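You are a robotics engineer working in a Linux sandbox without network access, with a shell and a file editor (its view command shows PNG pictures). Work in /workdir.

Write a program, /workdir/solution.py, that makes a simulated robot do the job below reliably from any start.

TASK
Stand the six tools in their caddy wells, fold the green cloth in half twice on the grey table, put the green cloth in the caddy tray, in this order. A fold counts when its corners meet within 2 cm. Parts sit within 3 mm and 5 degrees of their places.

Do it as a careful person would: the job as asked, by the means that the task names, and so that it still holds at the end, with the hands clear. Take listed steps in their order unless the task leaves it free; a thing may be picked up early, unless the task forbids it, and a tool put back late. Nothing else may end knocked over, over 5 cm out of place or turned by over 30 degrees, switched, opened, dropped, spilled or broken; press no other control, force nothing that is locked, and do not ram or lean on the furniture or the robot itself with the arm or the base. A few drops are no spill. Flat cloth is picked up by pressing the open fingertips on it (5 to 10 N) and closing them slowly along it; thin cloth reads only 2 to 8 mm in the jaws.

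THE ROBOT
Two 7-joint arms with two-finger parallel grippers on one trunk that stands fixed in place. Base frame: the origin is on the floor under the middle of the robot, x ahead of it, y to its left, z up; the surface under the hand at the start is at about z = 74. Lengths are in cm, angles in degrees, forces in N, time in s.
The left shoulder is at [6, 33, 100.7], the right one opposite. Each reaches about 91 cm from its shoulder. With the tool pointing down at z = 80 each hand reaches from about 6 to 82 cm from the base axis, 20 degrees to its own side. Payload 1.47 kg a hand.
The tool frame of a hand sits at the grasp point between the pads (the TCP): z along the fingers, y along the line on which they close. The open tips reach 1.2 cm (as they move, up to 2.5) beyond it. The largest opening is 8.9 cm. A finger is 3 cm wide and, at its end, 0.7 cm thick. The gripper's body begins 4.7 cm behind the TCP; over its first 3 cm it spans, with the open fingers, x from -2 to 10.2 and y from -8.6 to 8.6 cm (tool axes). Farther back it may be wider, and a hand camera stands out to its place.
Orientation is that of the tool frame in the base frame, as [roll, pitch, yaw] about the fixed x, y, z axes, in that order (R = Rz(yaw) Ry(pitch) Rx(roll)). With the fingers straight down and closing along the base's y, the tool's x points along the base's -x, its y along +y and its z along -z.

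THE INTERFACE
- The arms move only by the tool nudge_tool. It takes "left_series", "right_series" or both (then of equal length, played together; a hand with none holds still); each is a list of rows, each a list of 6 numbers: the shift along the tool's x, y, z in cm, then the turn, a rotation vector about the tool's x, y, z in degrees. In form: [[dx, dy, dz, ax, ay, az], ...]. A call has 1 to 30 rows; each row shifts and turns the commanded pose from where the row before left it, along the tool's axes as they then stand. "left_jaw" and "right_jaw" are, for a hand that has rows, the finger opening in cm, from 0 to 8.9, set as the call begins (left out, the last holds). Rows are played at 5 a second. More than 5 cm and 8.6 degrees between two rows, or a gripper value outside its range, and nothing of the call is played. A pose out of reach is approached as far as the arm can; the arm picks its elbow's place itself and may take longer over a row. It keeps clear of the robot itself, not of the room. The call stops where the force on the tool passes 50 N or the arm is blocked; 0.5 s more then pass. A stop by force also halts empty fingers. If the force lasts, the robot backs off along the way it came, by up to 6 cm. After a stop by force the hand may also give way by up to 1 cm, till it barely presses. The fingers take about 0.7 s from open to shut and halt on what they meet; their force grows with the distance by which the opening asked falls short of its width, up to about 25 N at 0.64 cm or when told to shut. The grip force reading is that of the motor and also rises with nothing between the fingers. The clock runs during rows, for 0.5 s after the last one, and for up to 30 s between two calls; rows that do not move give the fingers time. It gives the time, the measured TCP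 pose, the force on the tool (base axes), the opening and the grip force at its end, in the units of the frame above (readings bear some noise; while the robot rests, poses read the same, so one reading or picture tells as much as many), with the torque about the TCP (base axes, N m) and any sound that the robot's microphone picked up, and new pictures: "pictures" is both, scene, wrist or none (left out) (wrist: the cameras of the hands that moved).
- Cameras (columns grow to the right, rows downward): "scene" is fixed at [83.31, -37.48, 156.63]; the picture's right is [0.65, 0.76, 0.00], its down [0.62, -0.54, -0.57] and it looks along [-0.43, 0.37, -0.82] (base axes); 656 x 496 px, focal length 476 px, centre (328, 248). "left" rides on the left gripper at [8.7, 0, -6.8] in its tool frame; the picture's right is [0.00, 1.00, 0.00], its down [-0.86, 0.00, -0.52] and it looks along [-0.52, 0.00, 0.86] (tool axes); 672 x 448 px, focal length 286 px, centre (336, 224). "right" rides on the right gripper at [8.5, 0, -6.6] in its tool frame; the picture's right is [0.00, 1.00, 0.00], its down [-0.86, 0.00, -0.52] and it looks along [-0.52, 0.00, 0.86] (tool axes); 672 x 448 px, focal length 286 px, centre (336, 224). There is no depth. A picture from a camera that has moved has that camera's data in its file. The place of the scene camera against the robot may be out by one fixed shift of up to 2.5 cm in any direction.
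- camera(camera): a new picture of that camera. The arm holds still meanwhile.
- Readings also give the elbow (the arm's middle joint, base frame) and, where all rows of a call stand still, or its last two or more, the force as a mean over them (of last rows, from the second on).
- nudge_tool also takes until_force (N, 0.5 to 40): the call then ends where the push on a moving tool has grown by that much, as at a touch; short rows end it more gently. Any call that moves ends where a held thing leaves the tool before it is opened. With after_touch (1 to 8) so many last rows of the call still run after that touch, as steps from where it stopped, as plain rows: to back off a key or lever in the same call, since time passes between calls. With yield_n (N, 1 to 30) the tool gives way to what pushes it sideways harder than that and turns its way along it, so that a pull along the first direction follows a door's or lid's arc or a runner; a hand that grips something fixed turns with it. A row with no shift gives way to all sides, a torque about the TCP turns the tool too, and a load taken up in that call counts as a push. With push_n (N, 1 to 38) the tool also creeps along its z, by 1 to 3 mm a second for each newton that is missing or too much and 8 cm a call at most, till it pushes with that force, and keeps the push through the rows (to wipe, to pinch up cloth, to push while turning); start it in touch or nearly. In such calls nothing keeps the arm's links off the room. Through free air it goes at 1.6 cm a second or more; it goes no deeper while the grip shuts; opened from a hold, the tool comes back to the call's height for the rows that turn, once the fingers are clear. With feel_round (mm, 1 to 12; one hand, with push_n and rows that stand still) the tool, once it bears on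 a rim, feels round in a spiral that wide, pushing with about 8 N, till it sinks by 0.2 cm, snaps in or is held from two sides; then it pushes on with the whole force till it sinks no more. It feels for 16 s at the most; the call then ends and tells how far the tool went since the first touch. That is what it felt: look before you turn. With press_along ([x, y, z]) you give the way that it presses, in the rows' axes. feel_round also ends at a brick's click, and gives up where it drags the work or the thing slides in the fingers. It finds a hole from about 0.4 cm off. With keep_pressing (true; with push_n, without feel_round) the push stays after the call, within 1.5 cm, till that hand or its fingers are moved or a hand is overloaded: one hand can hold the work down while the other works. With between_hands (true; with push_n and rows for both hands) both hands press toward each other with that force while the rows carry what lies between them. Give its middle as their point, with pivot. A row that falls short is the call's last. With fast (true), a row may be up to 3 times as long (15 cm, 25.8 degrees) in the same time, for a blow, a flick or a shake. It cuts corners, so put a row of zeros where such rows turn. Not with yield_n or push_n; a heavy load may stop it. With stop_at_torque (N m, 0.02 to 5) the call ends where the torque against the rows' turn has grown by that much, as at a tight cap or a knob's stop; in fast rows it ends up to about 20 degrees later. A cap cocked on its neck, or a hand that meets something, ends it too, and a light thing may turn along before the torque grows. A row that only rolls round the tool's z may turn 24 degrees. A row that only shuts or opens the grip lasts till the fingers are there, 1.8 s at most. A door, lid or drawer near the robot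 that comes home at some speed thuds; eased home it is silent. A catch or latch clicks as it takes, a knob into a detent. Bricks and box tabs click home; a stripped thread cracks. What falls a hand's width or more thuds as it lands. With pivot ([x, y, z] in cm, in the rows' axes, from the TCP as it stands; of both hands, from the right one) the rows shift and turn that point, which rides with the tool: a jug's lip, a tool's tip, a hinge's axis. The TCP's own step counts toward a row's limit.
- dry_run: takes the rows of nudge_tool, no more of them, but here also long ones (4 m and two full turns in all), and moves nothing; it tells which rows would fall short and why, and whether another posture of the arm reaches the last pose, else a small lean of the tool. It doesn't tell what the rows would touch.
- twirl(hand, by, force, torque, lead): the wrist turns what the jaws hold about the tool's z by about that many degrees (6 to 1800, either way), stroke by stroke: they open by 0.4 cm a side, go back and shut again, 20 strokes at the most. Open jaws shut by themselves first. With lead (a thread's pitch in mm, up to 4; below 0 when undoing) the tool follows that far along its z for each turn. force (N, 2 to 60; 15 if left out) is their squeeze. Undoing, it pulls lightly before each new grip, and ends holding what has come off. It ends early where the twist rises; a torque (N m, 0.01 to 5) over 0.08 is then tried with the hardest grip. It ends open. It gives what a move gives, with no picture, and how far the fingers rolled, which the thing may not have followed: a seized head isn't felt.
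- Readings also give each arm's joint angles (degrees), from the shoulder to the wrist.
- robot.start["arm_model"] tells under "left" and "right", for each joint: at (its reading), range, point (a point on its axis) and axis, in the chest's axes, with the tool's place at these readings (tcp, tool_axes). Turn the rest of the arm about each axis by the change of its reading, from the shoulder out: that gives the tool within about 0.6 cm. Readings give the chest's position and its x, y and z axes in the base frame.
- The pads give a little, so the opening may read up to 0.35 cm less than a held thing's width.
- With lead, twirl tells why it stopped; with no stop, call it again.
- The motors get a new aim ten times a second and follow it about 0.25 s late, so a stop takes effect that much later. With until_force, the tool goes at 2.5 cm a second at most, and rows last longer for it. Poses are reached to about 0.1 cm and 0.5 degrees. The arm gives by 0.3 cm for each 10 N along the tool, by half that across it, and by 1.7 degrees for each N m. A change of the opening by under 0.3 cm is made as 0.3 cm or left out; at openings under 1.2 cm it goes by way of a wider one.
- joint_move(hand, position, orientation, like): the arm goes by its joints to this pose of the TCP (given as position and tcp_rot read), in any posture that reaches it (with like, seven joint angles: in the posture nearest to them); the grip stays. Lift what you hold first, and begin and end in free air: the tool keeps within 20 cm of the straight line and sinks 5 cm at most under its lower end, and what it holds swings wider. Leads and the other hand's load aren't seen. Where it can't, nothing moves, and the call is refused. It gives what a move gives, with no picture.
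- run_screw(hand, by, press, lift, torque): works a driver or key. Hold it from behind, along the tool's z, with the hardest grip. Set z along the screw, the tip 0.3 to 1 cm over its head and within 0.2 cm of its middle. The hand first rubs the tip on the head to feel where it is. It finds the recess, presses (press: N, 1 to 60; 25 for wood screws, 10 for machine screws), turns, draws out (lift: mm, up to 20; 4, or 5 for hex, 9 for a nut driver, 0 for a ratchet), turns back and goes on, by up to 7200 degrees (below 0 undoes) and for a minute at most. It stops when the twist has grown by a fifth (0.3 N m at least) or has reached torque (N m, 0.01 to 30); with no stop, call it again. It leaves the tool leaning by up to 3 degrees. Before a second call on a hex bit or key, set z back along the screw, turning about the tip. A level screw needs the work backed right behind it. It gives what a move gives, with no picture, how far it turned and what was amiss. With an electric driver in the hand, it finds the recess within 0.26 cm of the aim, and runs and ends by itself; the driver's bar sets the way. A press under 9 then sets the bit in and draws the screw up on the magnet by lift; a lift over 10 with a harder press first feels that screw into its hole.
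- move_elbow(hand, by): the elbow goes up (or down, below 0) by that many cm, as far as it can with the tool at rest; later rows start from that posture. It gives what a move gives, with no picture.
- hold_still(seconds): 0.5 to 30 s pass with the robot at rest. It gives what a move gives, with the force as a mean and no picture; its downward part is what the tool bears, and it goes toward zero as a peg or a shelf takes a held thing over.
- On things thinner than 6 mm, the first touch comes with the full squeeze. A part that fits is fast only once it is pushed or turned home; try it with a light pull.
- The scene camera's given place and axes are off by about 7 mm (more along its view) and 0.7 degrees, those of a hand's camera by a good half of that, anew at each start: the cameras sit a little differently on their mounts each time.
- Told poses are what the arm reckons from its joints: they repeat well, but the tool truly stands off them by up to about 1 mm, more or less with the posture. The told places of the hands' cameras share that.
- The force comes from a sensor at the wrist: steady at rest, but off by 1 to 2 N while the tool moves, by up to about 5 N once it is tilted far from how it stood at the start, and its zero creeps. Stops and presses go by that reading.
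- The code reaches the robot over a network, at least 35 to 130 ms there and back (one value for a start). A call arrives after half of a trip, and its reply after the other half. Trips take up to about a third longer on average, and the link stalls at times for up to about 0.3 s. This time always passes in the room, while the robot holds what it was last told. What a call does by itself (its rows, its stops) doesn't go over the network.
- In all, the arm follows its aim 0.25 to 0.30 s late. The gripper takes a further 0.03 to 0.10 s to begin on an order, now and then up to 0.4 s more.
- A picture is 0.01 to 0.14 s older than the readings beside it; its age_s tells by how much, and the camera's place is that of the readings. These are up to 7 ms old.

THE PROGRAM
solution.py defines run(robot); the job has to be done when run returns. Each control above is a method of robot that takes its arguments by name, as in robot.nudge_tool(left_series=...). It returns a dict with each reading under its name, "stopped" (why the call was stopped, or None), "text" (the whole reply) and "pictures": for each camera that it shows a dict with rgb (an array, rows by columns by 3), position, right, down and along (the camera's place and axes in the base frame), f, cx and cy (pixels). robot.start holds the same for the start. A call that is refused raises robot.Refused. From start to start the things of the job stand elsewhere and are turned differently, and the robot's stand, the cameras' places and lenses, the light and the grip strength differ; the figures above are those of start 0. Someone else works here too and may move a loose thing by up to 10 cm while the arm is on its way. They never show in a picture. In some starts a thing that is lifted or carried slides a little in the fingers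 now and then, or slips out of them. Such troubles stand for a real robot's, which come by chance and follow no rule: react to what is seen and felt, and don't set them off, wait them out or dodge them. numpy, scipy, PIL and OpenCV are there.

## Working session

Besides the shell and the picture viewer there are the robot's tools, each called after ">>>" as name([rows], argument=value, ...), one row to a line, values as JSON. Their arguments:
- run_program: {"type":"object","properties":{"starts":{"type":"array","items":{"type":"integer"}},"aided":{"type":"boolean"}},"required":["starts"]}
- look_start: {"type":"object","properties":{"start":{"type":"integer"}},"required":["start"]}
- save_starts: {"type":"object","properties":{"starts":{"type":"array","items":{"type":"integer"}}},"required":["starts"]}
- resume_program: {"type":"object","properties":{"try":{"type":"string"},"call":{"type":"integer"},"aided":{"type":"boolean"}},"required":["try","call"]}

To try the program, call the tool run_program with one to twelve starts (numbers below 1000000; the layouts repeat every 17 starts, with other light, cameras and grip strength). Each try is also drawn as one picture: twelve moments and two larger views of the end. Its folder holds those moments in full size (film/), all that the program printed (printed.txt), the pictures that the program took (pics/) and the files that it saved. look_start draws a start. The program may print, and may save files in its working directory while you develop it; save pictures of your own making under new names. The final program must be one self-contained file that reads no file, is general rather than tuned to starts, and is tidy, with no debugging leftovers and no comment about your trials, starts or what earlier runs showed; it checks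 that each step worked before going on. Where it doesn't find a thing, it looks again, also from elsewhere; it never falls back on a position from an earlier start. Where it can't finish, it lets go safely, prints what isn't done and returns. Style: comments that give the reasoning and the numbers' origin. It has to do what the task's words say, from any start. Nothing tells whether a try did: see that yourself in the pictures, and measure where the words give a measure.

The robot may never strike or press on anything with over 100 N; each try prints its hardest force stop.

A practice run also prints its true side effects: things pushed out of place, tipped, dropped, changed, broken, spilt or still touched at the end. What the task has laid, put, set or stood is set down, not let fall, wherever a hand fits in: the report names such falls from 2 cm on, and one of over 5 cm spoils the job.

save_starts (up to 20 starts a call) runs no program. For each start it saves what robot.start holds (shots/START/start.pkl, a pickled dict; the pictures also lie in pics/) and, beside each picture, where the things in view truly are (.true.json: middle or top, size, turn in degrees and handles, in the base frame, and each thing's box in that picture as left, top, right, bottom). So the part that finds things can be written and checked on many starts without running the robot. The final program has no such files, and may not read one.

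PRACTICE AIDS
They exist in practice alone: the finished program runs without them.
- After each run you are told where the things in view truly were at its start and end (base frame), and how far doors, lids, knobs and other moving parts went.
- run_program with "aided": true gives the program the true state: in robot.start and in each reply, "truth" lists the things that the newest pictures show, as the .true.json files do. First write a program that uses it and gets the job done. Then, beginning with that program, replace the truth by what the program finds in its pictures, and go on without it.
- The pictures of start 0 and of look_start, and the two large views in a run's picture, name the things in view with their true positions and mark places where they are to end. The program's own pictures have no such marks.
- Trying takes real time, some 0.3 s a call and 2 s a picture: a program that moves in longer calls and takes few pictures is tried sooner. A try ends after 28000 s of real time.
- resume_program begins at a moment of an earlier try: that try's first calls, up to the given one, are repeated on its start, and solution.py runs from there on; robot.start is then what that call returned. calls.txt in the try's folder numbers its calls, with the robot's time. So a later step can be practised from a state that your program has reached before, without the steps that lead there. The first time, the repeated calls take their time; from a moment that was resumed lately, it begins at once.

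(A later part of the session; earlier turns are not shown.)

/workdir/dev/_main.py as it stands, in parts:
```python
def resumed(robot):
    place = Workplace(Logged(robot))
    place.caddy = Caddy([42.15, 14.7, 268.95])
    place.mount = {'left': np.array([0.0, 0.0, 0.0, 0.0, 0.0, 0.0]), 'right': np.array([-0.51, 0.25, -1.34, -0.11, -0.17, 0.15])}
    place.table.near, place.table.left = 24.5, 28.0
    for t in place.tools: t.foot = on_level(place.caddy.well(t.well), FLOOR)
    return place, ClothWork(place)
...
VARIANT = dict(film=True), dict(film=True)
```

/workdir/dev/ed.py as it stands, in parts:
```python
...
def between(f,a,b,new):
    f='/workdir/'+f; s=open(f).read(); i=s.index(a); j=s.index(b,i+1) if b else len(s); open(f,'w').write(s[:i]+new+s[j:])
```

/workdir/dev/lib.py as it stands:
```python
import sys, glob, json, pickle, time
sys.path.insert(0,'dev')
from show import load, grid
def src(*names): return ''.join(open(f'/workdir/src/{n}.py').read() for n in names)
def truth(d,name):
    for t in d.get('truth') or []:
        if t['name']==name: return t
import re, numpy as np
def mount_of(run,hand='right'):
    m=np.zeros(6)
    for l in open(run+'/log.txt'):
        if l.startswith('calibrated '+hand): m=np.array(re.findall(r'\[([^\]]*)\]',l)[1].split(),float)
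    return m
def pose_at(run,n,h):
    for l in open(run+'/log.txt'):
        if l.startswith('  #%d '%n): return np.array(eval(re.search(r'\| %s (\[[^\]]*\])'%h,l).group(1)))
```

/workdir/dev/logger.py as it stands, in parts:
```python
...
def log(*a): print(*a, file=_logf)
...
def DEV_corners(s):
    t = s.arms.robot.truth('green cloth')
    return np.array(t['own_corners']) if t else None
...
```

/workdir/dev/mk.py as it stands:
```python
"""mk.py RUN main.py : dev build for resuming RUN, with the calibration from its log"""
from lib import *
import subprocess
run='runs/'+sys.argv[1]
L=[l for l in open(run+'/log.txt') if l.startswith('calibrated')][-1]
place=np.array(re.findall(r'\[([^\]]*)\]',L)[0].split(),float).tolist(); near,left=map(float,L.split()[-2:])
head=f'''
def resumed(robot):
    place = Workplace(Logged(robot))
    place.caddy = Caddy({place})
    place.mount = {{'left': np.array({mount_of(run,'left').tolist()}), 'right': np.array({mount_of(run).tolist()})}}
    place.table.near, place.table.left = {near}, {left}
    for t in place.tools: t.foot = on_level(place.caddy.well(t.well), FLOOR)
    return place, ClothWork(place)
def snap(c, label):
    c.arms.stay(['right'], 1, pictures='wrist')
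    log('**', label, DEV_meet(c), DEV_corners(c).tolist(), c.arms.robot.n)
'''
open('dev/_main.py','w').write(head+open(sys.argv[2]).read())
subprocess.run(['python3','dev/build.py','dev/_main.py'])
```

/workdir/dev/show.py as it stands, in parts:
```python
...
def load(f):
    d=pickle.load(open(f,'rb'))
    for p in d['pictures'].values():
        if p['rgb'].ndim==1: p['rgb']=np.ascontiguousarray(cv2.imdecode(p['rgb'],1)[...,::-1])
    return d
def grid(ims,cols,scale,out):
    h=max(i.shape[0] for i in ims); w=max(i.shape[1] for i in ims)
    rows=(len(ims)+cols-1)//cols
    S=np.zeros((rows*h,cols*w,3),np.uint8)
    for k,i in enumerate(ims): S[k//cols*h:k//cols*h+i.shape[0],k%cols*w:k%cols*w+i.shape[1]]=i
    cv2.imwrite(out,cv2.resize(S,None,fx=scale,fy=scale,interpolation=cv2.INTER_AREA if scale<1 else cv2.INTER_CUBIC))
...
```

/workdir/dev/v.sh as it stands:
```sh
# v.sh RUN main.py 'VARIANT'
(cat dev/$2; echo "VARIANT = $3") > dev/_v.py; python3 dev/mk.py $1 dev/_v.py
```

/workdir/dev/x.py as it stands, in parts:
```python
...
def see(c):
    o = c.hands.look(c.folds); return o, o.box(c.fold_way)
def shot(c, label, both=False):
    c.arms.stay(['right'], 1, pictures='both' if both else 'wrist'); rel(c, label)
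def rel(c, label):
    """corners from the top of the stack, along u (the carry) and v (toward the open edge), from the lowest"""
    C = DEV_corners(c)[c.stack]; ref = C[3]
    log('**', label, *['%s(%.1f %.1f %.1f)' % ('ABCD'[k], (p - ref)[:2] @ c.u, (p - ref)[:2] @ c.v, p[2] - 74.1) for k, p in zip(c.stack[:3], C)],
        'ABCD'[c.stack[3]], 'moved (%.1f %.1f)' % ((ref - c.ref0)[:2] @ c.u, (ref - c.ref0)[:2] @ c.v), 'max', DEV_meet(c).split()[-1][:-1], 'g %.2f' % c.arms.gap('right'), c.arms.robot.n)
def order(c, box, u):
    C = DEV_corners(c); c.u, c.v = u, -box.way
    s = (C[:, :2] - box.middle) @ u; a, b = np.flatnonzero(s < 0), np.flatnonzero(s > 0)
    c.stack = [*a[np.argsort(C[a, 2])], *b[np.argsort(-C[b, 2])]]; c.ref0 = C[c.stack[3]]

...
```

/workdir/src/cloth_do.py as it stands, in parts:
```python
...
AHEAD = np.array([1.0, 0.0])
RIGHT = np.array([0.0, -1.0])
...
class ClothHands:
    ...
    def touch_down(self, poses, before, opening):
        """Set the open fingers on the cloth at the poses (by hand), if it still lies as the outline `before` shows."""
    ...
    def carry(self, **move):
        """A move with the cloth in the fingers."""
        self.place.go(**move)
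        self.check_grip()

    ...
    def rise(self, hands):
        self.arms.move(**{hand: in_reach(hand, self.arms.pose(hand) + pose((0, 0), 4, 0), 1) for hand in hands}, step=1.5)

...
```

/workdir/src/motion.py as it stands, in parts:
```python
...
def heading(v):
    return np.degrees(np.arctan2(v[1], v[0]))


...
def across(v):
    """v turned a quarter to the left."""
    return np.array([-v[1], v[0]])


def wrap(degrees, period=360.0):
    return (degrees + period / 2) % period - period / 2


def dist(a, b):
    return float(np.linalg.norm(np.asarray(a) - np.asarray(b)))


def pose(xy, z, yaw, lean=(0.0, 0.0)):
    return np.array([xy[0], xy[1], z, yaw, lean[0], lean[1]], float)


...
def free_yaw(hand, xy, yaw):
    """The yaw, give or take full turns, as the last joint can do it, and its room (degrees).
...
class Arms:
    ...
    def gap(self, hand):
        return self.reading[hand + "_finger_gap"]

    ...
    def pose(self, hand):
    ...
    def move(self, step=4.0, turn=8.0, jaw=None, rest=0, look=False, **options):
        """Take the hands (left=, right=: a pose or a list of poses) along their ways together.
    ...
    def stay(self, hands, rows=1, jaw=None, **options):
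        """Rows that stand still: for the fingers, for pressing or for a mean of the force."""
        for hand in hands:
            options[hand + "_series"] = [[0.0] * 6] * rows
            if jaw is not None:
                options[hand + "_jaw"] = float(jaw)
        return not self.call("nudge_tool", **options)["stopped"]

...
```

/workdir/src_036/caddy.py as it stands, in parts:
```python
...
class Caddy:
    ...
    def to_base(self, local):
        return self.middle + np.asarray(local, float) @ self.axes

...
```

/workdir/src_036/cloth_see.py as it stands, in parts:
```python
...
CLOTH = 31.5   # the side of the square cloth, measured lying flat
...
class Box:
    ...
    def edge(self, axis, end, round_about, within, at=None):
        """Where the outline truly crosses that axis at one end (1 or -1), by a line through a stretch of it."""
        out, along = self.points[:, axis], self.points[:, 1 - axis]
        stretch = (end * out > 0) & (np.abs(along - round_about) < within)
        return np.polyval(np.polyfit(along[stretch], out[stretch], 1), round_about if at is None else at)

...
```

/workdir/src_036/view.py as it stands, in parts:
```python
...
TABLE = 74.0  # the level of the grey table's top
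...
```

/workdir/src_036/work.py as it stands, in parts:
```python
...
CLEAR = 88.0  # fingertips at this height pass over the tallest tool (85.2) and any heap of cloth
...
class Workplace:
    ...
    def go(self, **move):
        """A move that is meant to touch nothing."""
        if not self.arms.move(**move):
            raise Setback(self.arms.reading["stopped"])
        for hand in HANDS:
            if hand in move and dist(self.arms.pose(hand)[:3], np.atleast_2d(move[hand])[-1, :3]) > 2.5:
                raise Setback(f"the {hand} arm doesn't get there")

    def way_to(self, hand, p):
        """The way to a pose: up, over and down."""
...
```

View /workdir/viz/a.png

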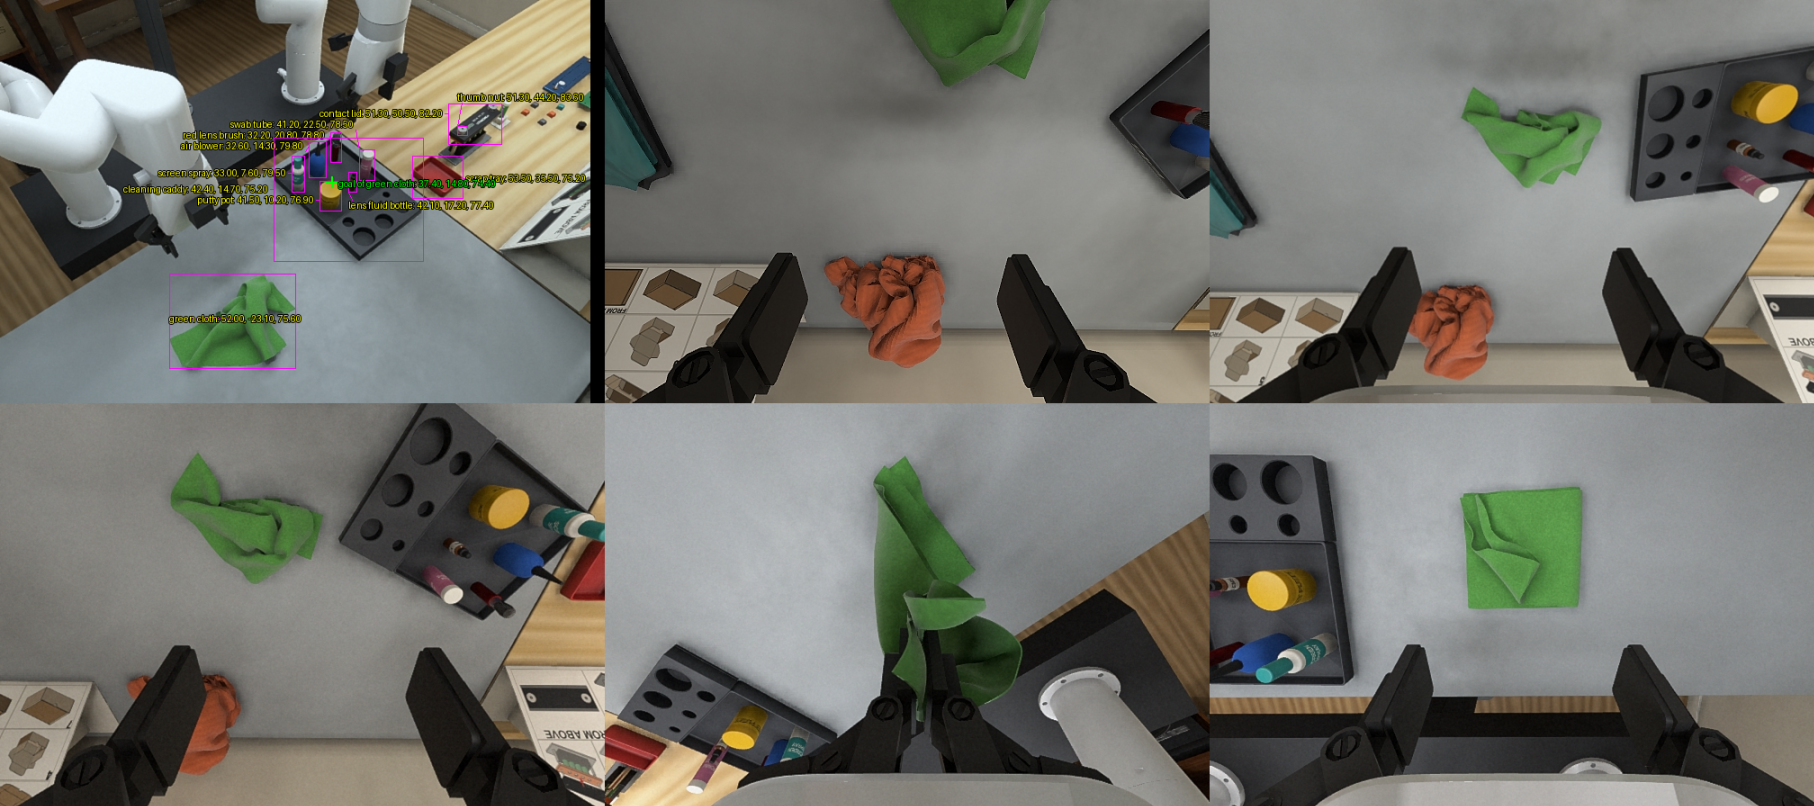

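```bash
cd /workdir && cat > dev/edge.py <<'E'
def jl(c, label): log('** joints', label, c.arms.reading['right_joint angles'], c.arms.reading['right_elbow'], c.arms.robot.n)
def tow(c, outline, point, way, goal, goal_way, opening=4.0):
    """press at the point, and slide and turn it"""
    hands, arms = c.hands, c.arms
    turn = wrap(heading(goal_way) - heading(way))
    best = max(((min(free_yaw('right', point, heading(way) + k)[1], free_yaw('right', goal, heading(way) + k + turn)[1]) - 500 * (abs(free_yaw('right', goal, heading(way) + k + turn)[0] - free_yaw('right', point, heading(way) + k)[0] - turn) > 1), k) for k in (0, 180)))
    yaw = free_yaw('right', point, heading(way) + best[1])[0]
    p = pose(point, TABLE, yaw)
    hands.touch_down({'right': p}, outline, opening); arms.stay(['right'], 1, push_n=4)
    z = arms.pose('right')[2]
    arms.move(right=pose(goal, z, yaw + turn), step=1.2, turn=5, push_n=4)
    jl(c, 'towed'); hands.rise(['right'])
def face(c, point, u, yaw, lean=60, film=False):
    hands, arms = c.hands, c.arms
    def P(on, z, l): return pose(point + on * u, TABLE + z, yaw, l * u)
    c.place.go(right=c.place.way_to('right', P(8, 14, 10)), jaw=4.5); jl(c, 'over')
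    c.place.go(right=[P(0, 10, 40), P(-4, 5, lean)], step=3); jl(c, 'leant')
    arms.move(right=[P(-4, 0.3, lean), P(0, 0.2, lean)], step=1.0, until_force=4, look=True); jl(c, 'in ' + str(arms.pose('right')))
    arms.stay(['right'], 1, jaw=0); hands.held = {'right': 4.5}
    if film: shot(c, 'gripped', True)
def p1(c, outline, box, e=5.5, over=3.0, y=-58, lean=40, s_end=12.6, z_end=1.8, film=False, wide=2.0, comb=4):
    hands, arms = c.hands, c.arms; near = NEAR
    out = across(box.way); order(c, box, -out); rel(c, 'fold1')
    point = box.to_base((-box.length / 2 + e + 1, box.width / 2 - 7))
    tow(c, outline, point, out, np.array([near - over + 7, y + 1]), -AHEAD)
    hands.where, c.fold_way = np.array([near + 13, y + 2]), -RIGHT
    outline, box = see(c); u = -across(box.way); c.u, c.v = u, -box.way; rel(c, 'towed')
    C = DEV_corners(c); corner = C[c.stack[:2], :2].mean(0); edge = corner - e * c.v
    log('** overhang', near - edge[0], heading(u))
    point = edge + (near - 0.4 - edge[0]) * u; depth = dist(point, edge)
    yaw = free_yaw('right', point + 15 * u, heading(c.v) + 180)[0]
    face(c, point, u, yaw, film=film)
    c.ref0 = DEV_corners(c)[c.stack[3]]; goal = DEV_corners(c)[c.stack[2:], :2].mean(0) - e * c.v
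    L = CLOTH / 2; mid = goal - L * u; r = L - depth - 0.4
    def P(s, z, l): return pose(mid + s * u, TABLE + z, yaw, -l * u)
    path = [P(-0.9 * r, 0.35 * r, -45), P(-0.55 * r, 0.75 * r, -15), P(0, 0.97 * r, 20), P(0.5 * r, 0.83 * r, lean), P(0.82 * r, 0.52 * r, lean), P(r + s_end - 12.6, z_end, lean)]
    if film:
        for k, p in enumerate(path):
            hands.carry(right=p, step=2)
            if k > 1: shot(c, 'path%d' % k, k == 5)
    else:
        hands.carry(right=path, step=2, rest=1, look=True); rel(c, 'laid')
    jl(c, 'laid')
    arms.stay(['right'], jaw=wide); hands.held = {}
    if film: shot(c, 'open')
    arms.move(right=arms.pose('right') + pose(comb * u, 0, 0), step=1.5)
    arms.move(right=[arms.pose('right') + pose((0, 0), 5, 0), pose(goal, CLEAR + 2, yaw)], step=3)
    hands.where = mid + L / 2 * u; c.folds, c.fold_way = 2, -u
    o, b = see(c); rel(c, 'fold2 %.1f %.1f' % (b.length, b.width))
    return o, b
def run(robot):
    global NEAR
    place, c = resumed(robot); c.folds, c.fold_way = 1, -AHEAD; c.hands.where = np.array([47, c.hands.line - 17])
    NEAR = 19 if place.table.near < 22 else 24; log('** near', place.table.near, place.table.left)
    try:
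        o, box = see(c); o, box = p1(c, o, box, **VARIANT[0])
    except (Setback, GiveUp) as e: log('SETBACK', e); jl(c, 'end')
E
cat dev/base1.py dev/edge.py > dev/x.py; bash dev/v.sh 037_start0 x.py "dict(film=True),"; python3 - <<'E'
import json,glob
for s in range(17):
    for f in sorted(glob.glob(f'/workdir/shots/{s}/pics/*.true.json')):
        d=json.load(open(f)); d=d if isinstance(d,list) else d.get('things',d)
        for t in d:
            if t['name']=='grey table': print(s,{k:v for k,v in t.items() if k not in('name','box')}); break
        else: continue
        break
E
```

```text
1962 lines
0 {'top': [63.5, -37.2, 74.0], 'size': [131.6, 79.0], 'yaw': -90.0}
1 {'top': [58.5, -47.2, 74.0], 'size': [131.6, 79.0], 'yaw': -90.0}
2 {'top': [58.5, -42.2, 74.0], 'size': [131.6, 79.0], 'yaw': -90.0}
3 {'top': [58.5, -42.2, 74.0], 'size': [131.6, 79.0], 'yaw': -90.0}
4 {'top': [63.5, -52.2, 74.0], 'size': [131.6, 79.0], 'yaw': -90.0}
5 {'top': [58.5, -42.2, 74.0], 'size': [131.6, 79.0], 'yaw': -90.0}
6 {'top': [63.5, -42.2, 74.0], 'size': [131.6, 79.0], 'yaw': -90.0}
7 {'top': [58.5, -32.2, 74.0], 'size': [131.6, 79.0], 'yaw': -90.0}
8 {'top': [58.5, -47.2, 74.0], 'size': [131.6, 79.0], 'yaw': -90.0}
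9 {'top': [58.5, -47.2, 74.0], 'size': [131.6, 79.0], 'yaw': -90.0}
10 {'top': [58.5, -42.2, 74.0], 'size': [131.6, 79.0], 'yaw': -90.0}
11 {'top': [58.5, -42.2, 74.0], 'size': [131.6, 79.0], 'yaw': -90.0}
12 {'top': [63.5, -42.2, 74.0], 'size': [131.6, 79.0], 'yaw': -90.0}
13 {'top': [58.5, -42.2, 74.0], 'size': [131.6, 79.0], 'yaw': -90.0}
14 {'top': [63.5, -37.2, 74.0], 'size': [131.6, 79.0], 'yaw': -90.0}
15 {'top': [58.5, -32.2, 74.0], 'size': [131.6, 79.0], 'yaw': -90.0}
16 {'top': [63.5, -37.2, 74.0], 'size': [131.6, 79.0], 'yaw': -90.0}
```

>>> resume_program(try="037_start0", call=101, aided=true)

```text
start 0: the program ran to its end; ended at 312 s after 28 calls; force stops 0; side effects: none; picture: runs/044_start0/film.png
truly, at the start (base frame, cm): putty pot middle [41.5, 10.2, 76.9], turned -91.0 degrees; lens fluid bottle middle [42.1, 17.2, 77.4], turned -91.0 degrees; air blower middle [32.6, 14.3, 79.8], turned -91.0 degrees; red lens brush middle [32.2, 20.8, 78.8], turned -91.0 degrees; screen spray middle [33.0, 7.6, 79.5], turned -91.0 degrees; swab tube middle [41.2, 22.5, 78.5], turned -91.0 degrees; green cloth middle [52.0, -23.1, 75.6], its own corners [[56.9, -13.6, 74.1], [49.6, -18.9, 74.1], [45.6, -36.6, 74.1], [61.5, -19.9, 74.1]], 27% lying open; grey table top [63.5, -37.2, 74.0], turned -90.0 degrees; caddy tray top [37.4, 14.8, 74.4], turned -91.0 degrees; cleaning caddy middle [42.4, 14.7, 75.2], turned -91.0 degrees; thumb nut middle [51.3, 44.2, 83.6], turned -90.0 degrees; scrap tray middle [53.5, 35.5, 75.2], turned -90.0 degrees; battery cell middle [51.3, 47.1, 78.1], turned -90.0 degrees; contact lid middle [51.3, 50.5, 82.2], turned -90.0 degrees; cell frame middle [51.3, 50.5, 81.0], turned -90.0 degrees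; scorched cell middle [51.3, 49.4, 78.1], turned -90.0 degrees
truly, at the end (base frame, cm): putty pot middle [41.5, 10.2, 76.9], turned -91.0 degrees; lens fluid bottle middle [42.1, 17.2, 77.4], turned -91.0 degrees; air blower middle [32.6, 14.3, 79.8], turned -91.0 degrees; red lens brush middle [32.2, 20.8, 78.8], turned -91.0 degrees; screen spray middle [33.0, 7.6, 79.5], turned -91.0 degrees; swab tube middle [41.2, 22.5, 78.5], turned -91.0 degrees; green cloth middle [42.5, -55.8, 74.5], its own corners [[53.0, -60.9, 74.2], [53.3, -60.2, 74.6], [34.0, -68.6, 74.9], [53.1, -60.7, 74.1]], 35% lying open; grey table top [63.5, -37.2, 74.0], turned -90.0 degrees; caddy tray top [37.4, 14.8, 74.4], turned -91.0 degrees; cleaning caddy middle [42.4, 14.7, 75.2], turned -91.0 degrees; folded teal t-shirt middle [46.4, -87.6, 76.9], turned -89.0 degrees; thumb nut middle [51.3, 44.2, 83.6], turned -90.0 degrees; folded black t-shirt middle [48.1, -87.1, 74.9], turned -91.0 degrees; scrap tray middle [53.5, 35.5, 75.2], turned -90.0 degrees
```

```bash
cd /workdir; grep -E '^\*\*|SETB|GRIP|  >' runs/044_start0/log.txt | cut -c1-200; python3 dev/show.py 4 0.6 044_start0:2-90
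```

```text
** near 24.5 28.0
** fold1 C(-31.5 0.1 0.0) B(-31.3 0.2 0.5) A(0.1 0.1 0.2) D moved (0.0 0.0) max 31.6 g 8.87 1
** joints towed [36.6, -57.9, -92.3, 151.6, -75.3, 60.9, 3.7] [-10.9, -52.1, 116.1] 6
** towed C(-31.1 0.0 -1.2) B(-31.4 0.1 -0.2) A(-0.0 0.2 0.1) D moved (-4.5 48.0) max 31.4 g 8.84 8
** overhang 2.5271516388612305 5.499999999999998
** joints over [12.4, -42.9, -58.7, 149.9, -36.1, 53.9, 65.6] [-10.59, -41.19, 124.0] 9
** joints leant [-25.9, -83.3, -111.8, 159.1, -45.5, 49.8, 6.8] [-22.49, -24.62, 102.21] 10
** joints in [  23.56  -58.1    74.26 -264.33   59.54    5.55] [-14.4, -83.6, -123.7, 157.9, -56.0, 37.3, 9.6] [-23.61, -29.9, 101.1] 11
** gripped C(-30.5 -0.4 -1.4) B(-31.5 -0.0 0.1) A(-0.1 0.2 0.1) D moved (-4.5 48.0) max 31.5 g 0.95 13
** path2 C(-31.0 -0.8 -0.6) B(-12.4 -1.2 13.6) A(-0.1 0.1 0.1) D moved (0.0 0.0) max 31.0 g 0.83 17
** path3 C(-21.9 4.9 0.8) B(-5.0 -1.9 10.4) A(-0.1 0.1 0.1) D moved (0.0 0.0) max 22.4 g 0.83 19
** path4 C(-20.4 5.7 0.8) B(-1.4 -1.2 6.2) A(-0.1 0.1 0.1) D moved (0.0 0.0) max 21.2 g 0.83 21
** path5 C(-19.8 6.0 0.8) B(0.2 -0.8 1.1) A(-0.0 0.2 0.1) D moved (0.0 0.0) max 21.1 g 0.83 23
** joints laid [133.8, -62.7, -133.1, 70.4, -47.3, 105.1, 87.7] [27.91, -50.3, 111.01] 23
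** open C(-19.8 6.0 0.8) B(0.2 -0.7 1.1) A(-0.1 0.2 0.1) D moved (0.0 0.0) max 21.0 g 2.04 25
** fold2 24.5 17.5 C(-19.8 6.0 0.8) B(0.2 -0.5 0.5) A(-0.1 0.2 0.1) D moved (0.0 0.0) max 21.1 g 8.87 28
12
```

View /workdir/viz/a.png

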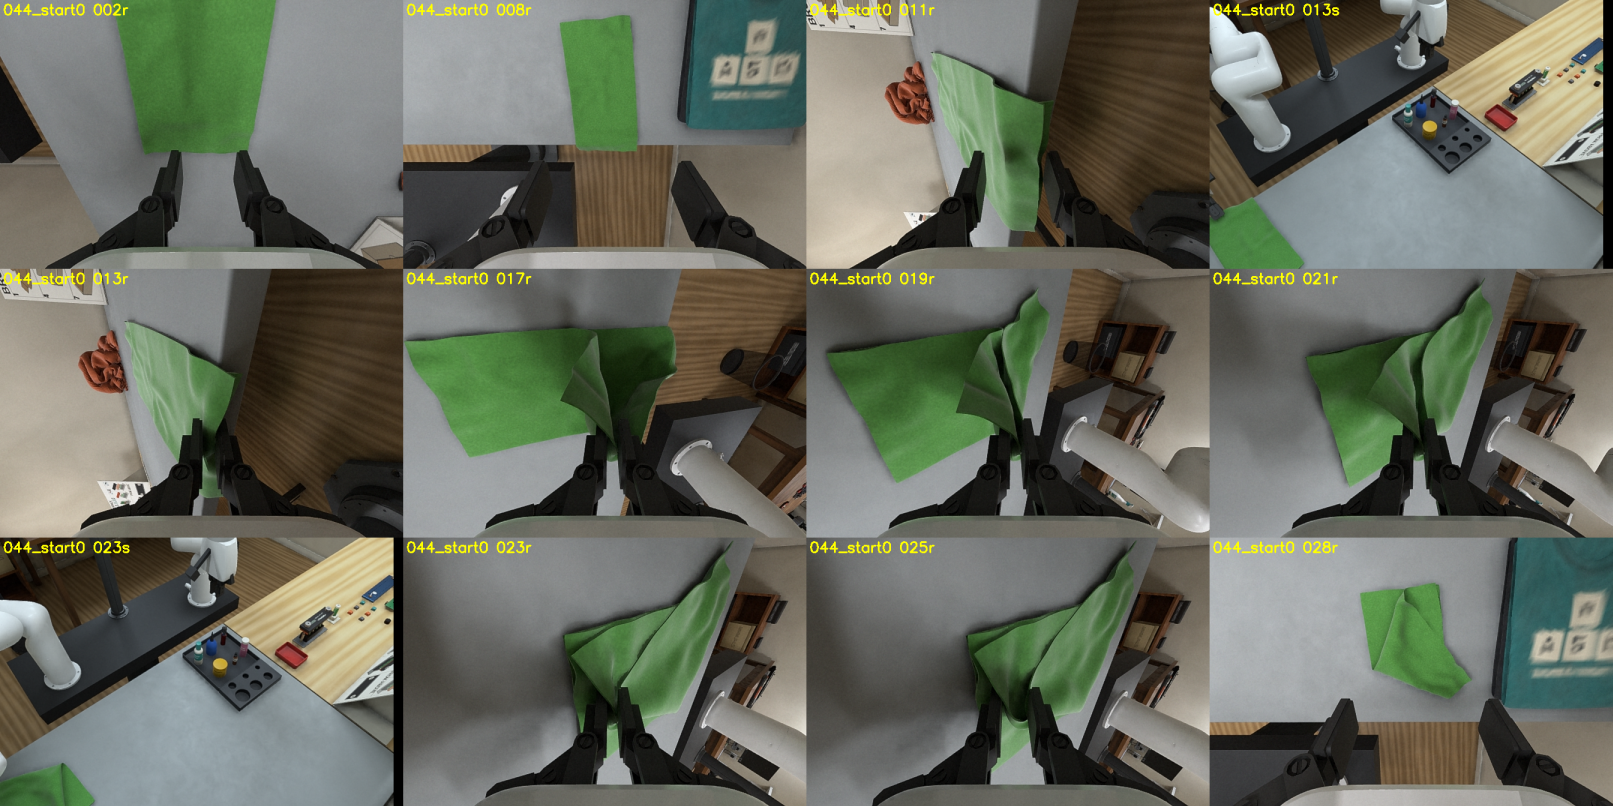

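```bash
cd /workdir && python3 - <<'E'
import sys; sys.path.insert(0,'dev')
from lib import *
import cv2
ims=[]
for n in (11,13,17,19):
    im=load(f'runs/044_start0/r{n:03d}.pkl')['pictures']['right']['rgb'][90:420,220:470,::-1]
    ims.append(cv2.resize(np.clip(im*1.6,0,255).astype(np.uint8),None,fx=2,fy=2,interpolation=cv2.INTER_CUBIC))
grid(ims,4,1,'viz/a.png')
E
grep -E '^  #(4|5|6|9|10|11|12|13|14) ' runs/044_start0/log.txt | cut -c1-220
```

```text
  #4 nudge w18 t265.6 until_force=3 TOUCH | r [47.26, -37.06, 74.14, -89.4, -0.0, -0.0] 7 F[-0.1, 0.0, 1.2] g4.05 0.7 j7 -46.1
  #5 nudge w21 t266.5 push_n=4  | r [47.26, -37.06, 74.13, -89.4, -0.0, -0.0] 1 F[-0.1, -0.1, 2.3] g4.05 0.8 j7 -46.1
  #6 nudge w41 t272.0 push_n=4  | r [28.12, -57.06, 74.1, -179.9, 0.2, -0.1] 24 F[1.3, 1.1, 4.6] g4.05 0.4 j7 3.7
  #9 nudge w50 t279.1 right_jaw=4.5  | r [31.49, -57.4, 87.98, -264.52, 9.74, 1.14] 13 F[0.3, 0.2, -0.2] g4.52 0.0 j7 65.6
  #10 nudge w55 t281.4   | r [19.63, -58.36, 78.95, -264.5, 60.12, 5.79] 8 F[0.0, 0.2, 0.1] g4.52 0.0 j7 6.8
  #11 nudge w60 t285.4 until_force=4  | r [23.56, -58.1, 74.26, -264.33, 59.54, 5.55] 9 F[-0.1, -0.1, -0.2] g4.52 0.0 j7 9.6
  #12 nudge w65 t286.7 right_jaw=0.0  | r [23.53, -58.11, 74.26, -264.33, 59.54, 5.55] 1 F[0.0, 0.0, -0.1] g0.95 24.8 j7 9.6
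  #13 nudge w70 t287.6   | r [23.54, -58.11, 74.26, -264.33, 59.54, 5.55] 1 F[0.0, 0.0, -0.1] g0.95 24.6 j7 9.6
  #14 nudge w76 t289.2   | r [25.08, -57.97, 78.55, -264.62, 44.67, 4.54] 4 F[0.1, 0.0, -0.4] g0.95 25.2 j7 32.8
```

View /workdir/viz/a.png

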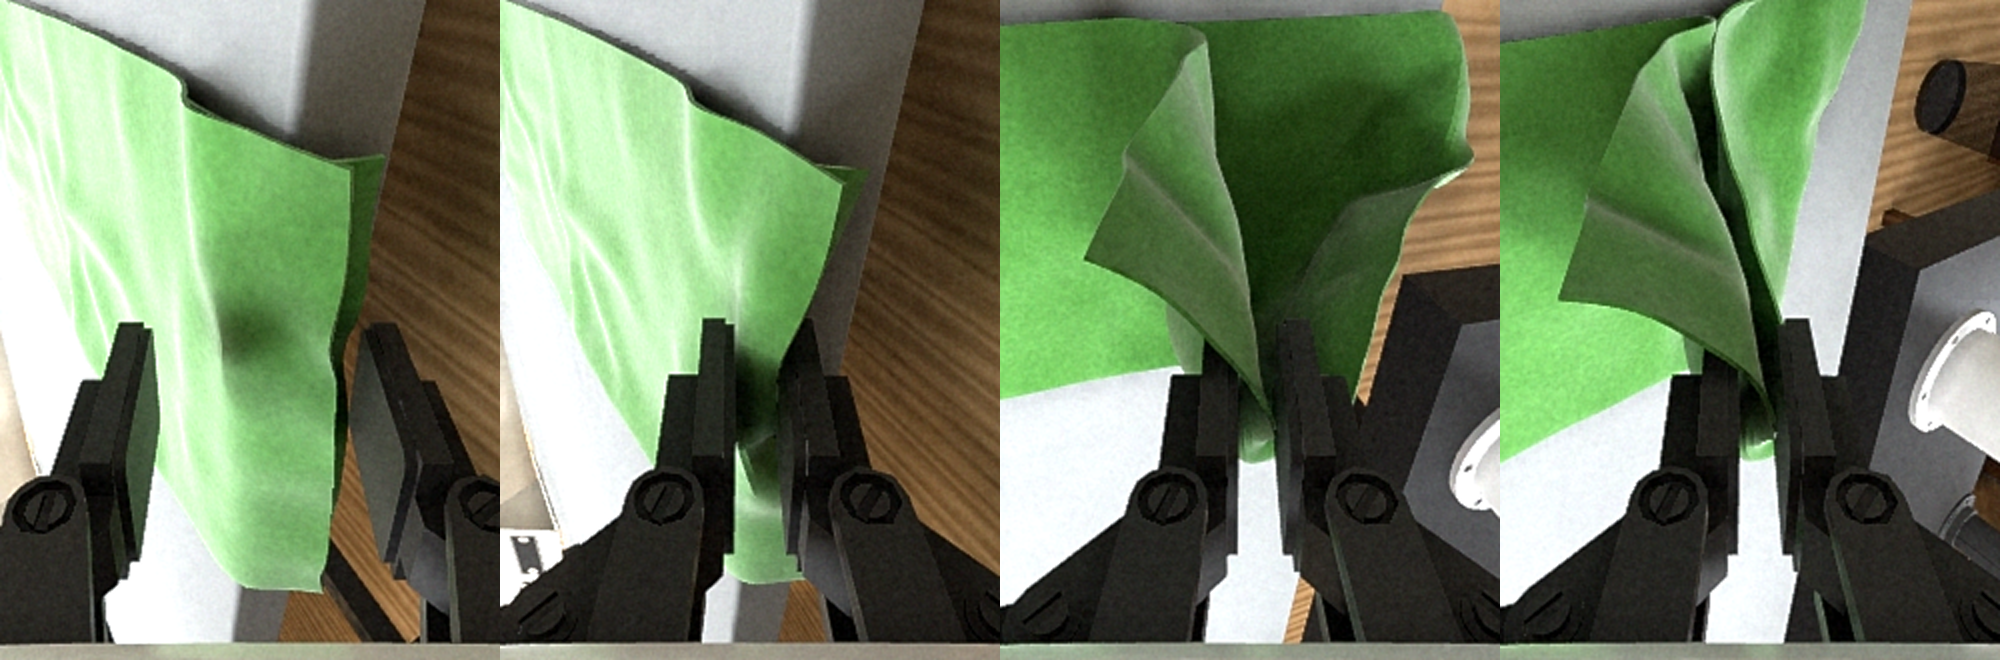

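```bash
cd /workdir && python3 - <<'E'
import sys; sys.path.insert(0,'dev')
from ed import *
between('dev/edge.py','def face(','def p1(','''def face(c, point, u, yaw, lean=65, film=False):
    hands, arms = c.hands, c.arms
    def P(on, z, l, g=0): return pose(point + (on + g / 2 * np.cos(np.radians(l))) * u, TABLE + z + g / 2 * np.sin(np.radians(l)), yaw, l * u)
    c.place.go(right=c.place.way_to('right', P(8, 14, 10)), jaw=5.5)
    c.place.go(right=[P(0, 10, 40), P(-5, 2, lean, 5.5)], step=3); jl(c, 'leant')
    arms.move(right=[P(-5, -3.2, lean, 5.5), P(0, -3.2, lean, 5.5), P(0, 0, lean, 5.5)], step=1.2, until_force=4, look=film); jl(c, 'in ' + str(arms.pose('right')))
    for g in (3.5, 1.5, 0): arms.move(right=P(0, 0.1, lean, g), jaw=g, step=1.2, look=film and g < 2)
    hands.held = {'right': 4.5}; log('** gripped', arms.gap('right'))
''')
E
cat dev/ed.py; grep -n "def face" -A3 dev/edge.py | head; cat dev/base1.py dev/edge.py > dev/x.py; bash dev/v.sh 037_start0 x.py "dict(film=True),"
```

```text
def sub(f,a,b):
    f='/workdir/'+f; s=open(f).read(); assert s.count(a)==1,(f,a,s.count(a)); open(f,'w').write(s.replace(a,b))
def between(f,a,b,new):
    f='/workdir/'+f; s=open(f).read(); i=s.index(a); j=s.index(b,i+1) if b else len(s); open(f,'w').write(s[:i]+new+s[j:])
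13:def face(c, point, u, yaw, lean=65, film=False):
14-    hands, arms = c.hands, c.arms
15-    def P(on, z, l, g=0): return pose(point + (on + g / 2 * np.cos(np.radians(l))) * u, TABLE + z + g / 2 * np.sin(np.radians(l)), yaw, l * u)
16-    c.place.go(right=c.place.way_to('right', P(8, 14, 10)), jaw=5.5)
1962 lines
```

>>> resume_program(try="037_start0", call=101, aided=true)

```text
start 0: the program ran to its end; ended at 314 s after 29 calls; force stops 0; side effects: none; picture: runs/045_start0/film.png
truly, at the start (base frame, cm): putty pot middle [41.5, 10.2, 76.9], turned -91.0 degrees; lens fluid bottle middle [42.1, 17.2, 77.4], turned -91.0 degrees; air blower middle [32.6, 14.3, 79.8], turned -91.0 degrees; red lens brush middle [32.2, 20.8, 78.8], turned -91.0 degrees; screen spray middle [33.0, 7.6, 79.5], turned -91.0 degrees; swab tube middle [41.2, 22.5, 78.5], turned -91.0 degrees; green cloth middle [52.0, -23.1, 75.6], its own corners [[56.9, -13.6, 74.1], [49.6, -18.9, 74.1], [45.6, -36.6, 74.1], [61.5, -19.9, 74.1]], 27% lying open; grey table top [63.5, -37.2, 74.0], turned -90.0 degrees; caddy tray top [37.4, 14.8, 74.4], turned -91.0 degrees; cleaning caddy middle [42.4, 14.7, 75.2], turned -91.0 degrees; thumb nut middle [51.3, 44.2, 83.6], turned -90.0 degrees; scrap tray middle [53.5, 35.5, 75.2], turned -90.0 degrees; battery cell middle [51.3, 47.1, 78.1], turned -90.0 degrees; contact lid middle [51.3, 50.5, 82.2], turned -90.0 degrees; cell frame middle [51.3, 50.5, 81.0], turned -90.0 degrees; scorched cell middle [51.3, 49.4, 78.1], turned -90.0 degrees
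truly, at the end (base frame, cm): putty pot middle [41.5, 10.2, 76.9], turned -91.0 degrees; lens fluid bottle middle [42.1, 17.2, 77.4], turned -91.0 degrees; air blower middle [32.6, 14.3, 79.8], turned -91.0 degrees; red lens brush middle [32.2, 20.8, 78.8], turned -91.0 degrees; screen spray middle [33.0, 7.6, 79.5], turned -91.0 degrees; swab tube middle [41.2, 22.5, 78.5], turned -91.0 degrees; green cloth middle [44.9, -54.5, 74.5], its own corners [[52.9, -61.0, 74.2], [53.5, -61.0, 74.3], [52.9, -61.1, 75.1], [52.9, -60.9, 74.1]], 26% lying open; grey table top [63.5, -37.2, 74.0], turned -90.0 degrees; caddy tray top [37.4, 14.8, 74.4], turned -91.0 degrees; cleaning caddy middle [42.4, 14.7, 75.2], turned -91.0 degrees; folded teal t-shirt middle [46.4, -87.6, 76.9], turned -89.0 degrees; thumb nut middle [51.3, 44.2, 83.6], turned -90.0 degrees; folded black t-shirt middle [48.1, -87.1, 74.9], turned -91.0 degrees; scrap tray middle [53.5, 35.5, 75.2], turned -90.0 degrees
```

```bash
cd /workdir; grep -E '^\*\*|SETB|GRIP|  >' runs/045_start0/log.txt | cut -c1-200; python3 dev/crop.py 5 045_start0:9-90:r
```

```text
** near 24.5 28.0
** fold1 C(-31.5 0.1 0.0) B(-31.3 0.2 0.5) A(0.1 0.1 0.2) D moved (0.0 0.0) max 31.6 g 8.87 1
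** joints towed [36.8, -58.1, -92.3, 151.4, -75.1, 61.5, 3.6] [-10.9, -52.19, 116.02] 6
** towed C(-31.0 0.0 -1.3) B(-31.3 0.2 -0.2) A(-0.0 0.2 0.1) D moved (-4.6 48.0) max 31.3 g 8.84 8
** overhang 2.5271516388612305 5.499999999999998
** joints leant [-26.1, -86.2, -115.9, 156.9, -43.8, 50.8, 2.7] [-22.5, -24.32, 100.32] 10
** joints in [  24.78  -58.04   76.47 -264.7    64.82    6.01] [-16.6, -87.5, -123.3, 158.3, -52.9, 39.5, 8.2] [-23.4, -28.8, 99.09] 11
** gripped 0.27
** path2 C(-14.4 -0.2 14.8) B(-12.7 -0.5 14.4) A(-0.1 0.1 0.1) D moved (-0.1 -0.0) max 20.7 g 0.27 18
** path3 C(-6.7 -0.5 12.0) B(-5.1 -1.4 10.9) A(-0.1 0.1 0.2) D moved (-0.1 -0.0) max 13.7 g 0.27 20
** path4 C(-2.5 -0.5 7.9) B(-1.2 -0.9 6.7) A(-0.1 0.1 0.2) D moved (-0.1 -0.0) max 8.3 g 0.27 22
** path5 C(-0.6 -0.2 3.4) B(0.3 -0.1 2.3) A(-0.0 0.1 0.2) D moved (-0.1 -0.0) max 3.5 g 0.27 24
** joints laid [133.5, -62.8, -132.9, 70.5, -47.6, 105.3, 87.8] [27.89, -50.39, 110.91] 24
** open C(-0.3 0.3 1.8) B(0.6 0.1 1.1) A(-0.0 0.1 0.2) D moved (-0.1 -0.0) max 1.8 g 2.01 26
** fold2 16.4 16.1 C(-0.0 0.2 1.0) B(0.6 0.2 0.2) A(-0.0 0.1 0.1) D moved (-0.1 0.1) max 1.0 g 8.87 29
9
```

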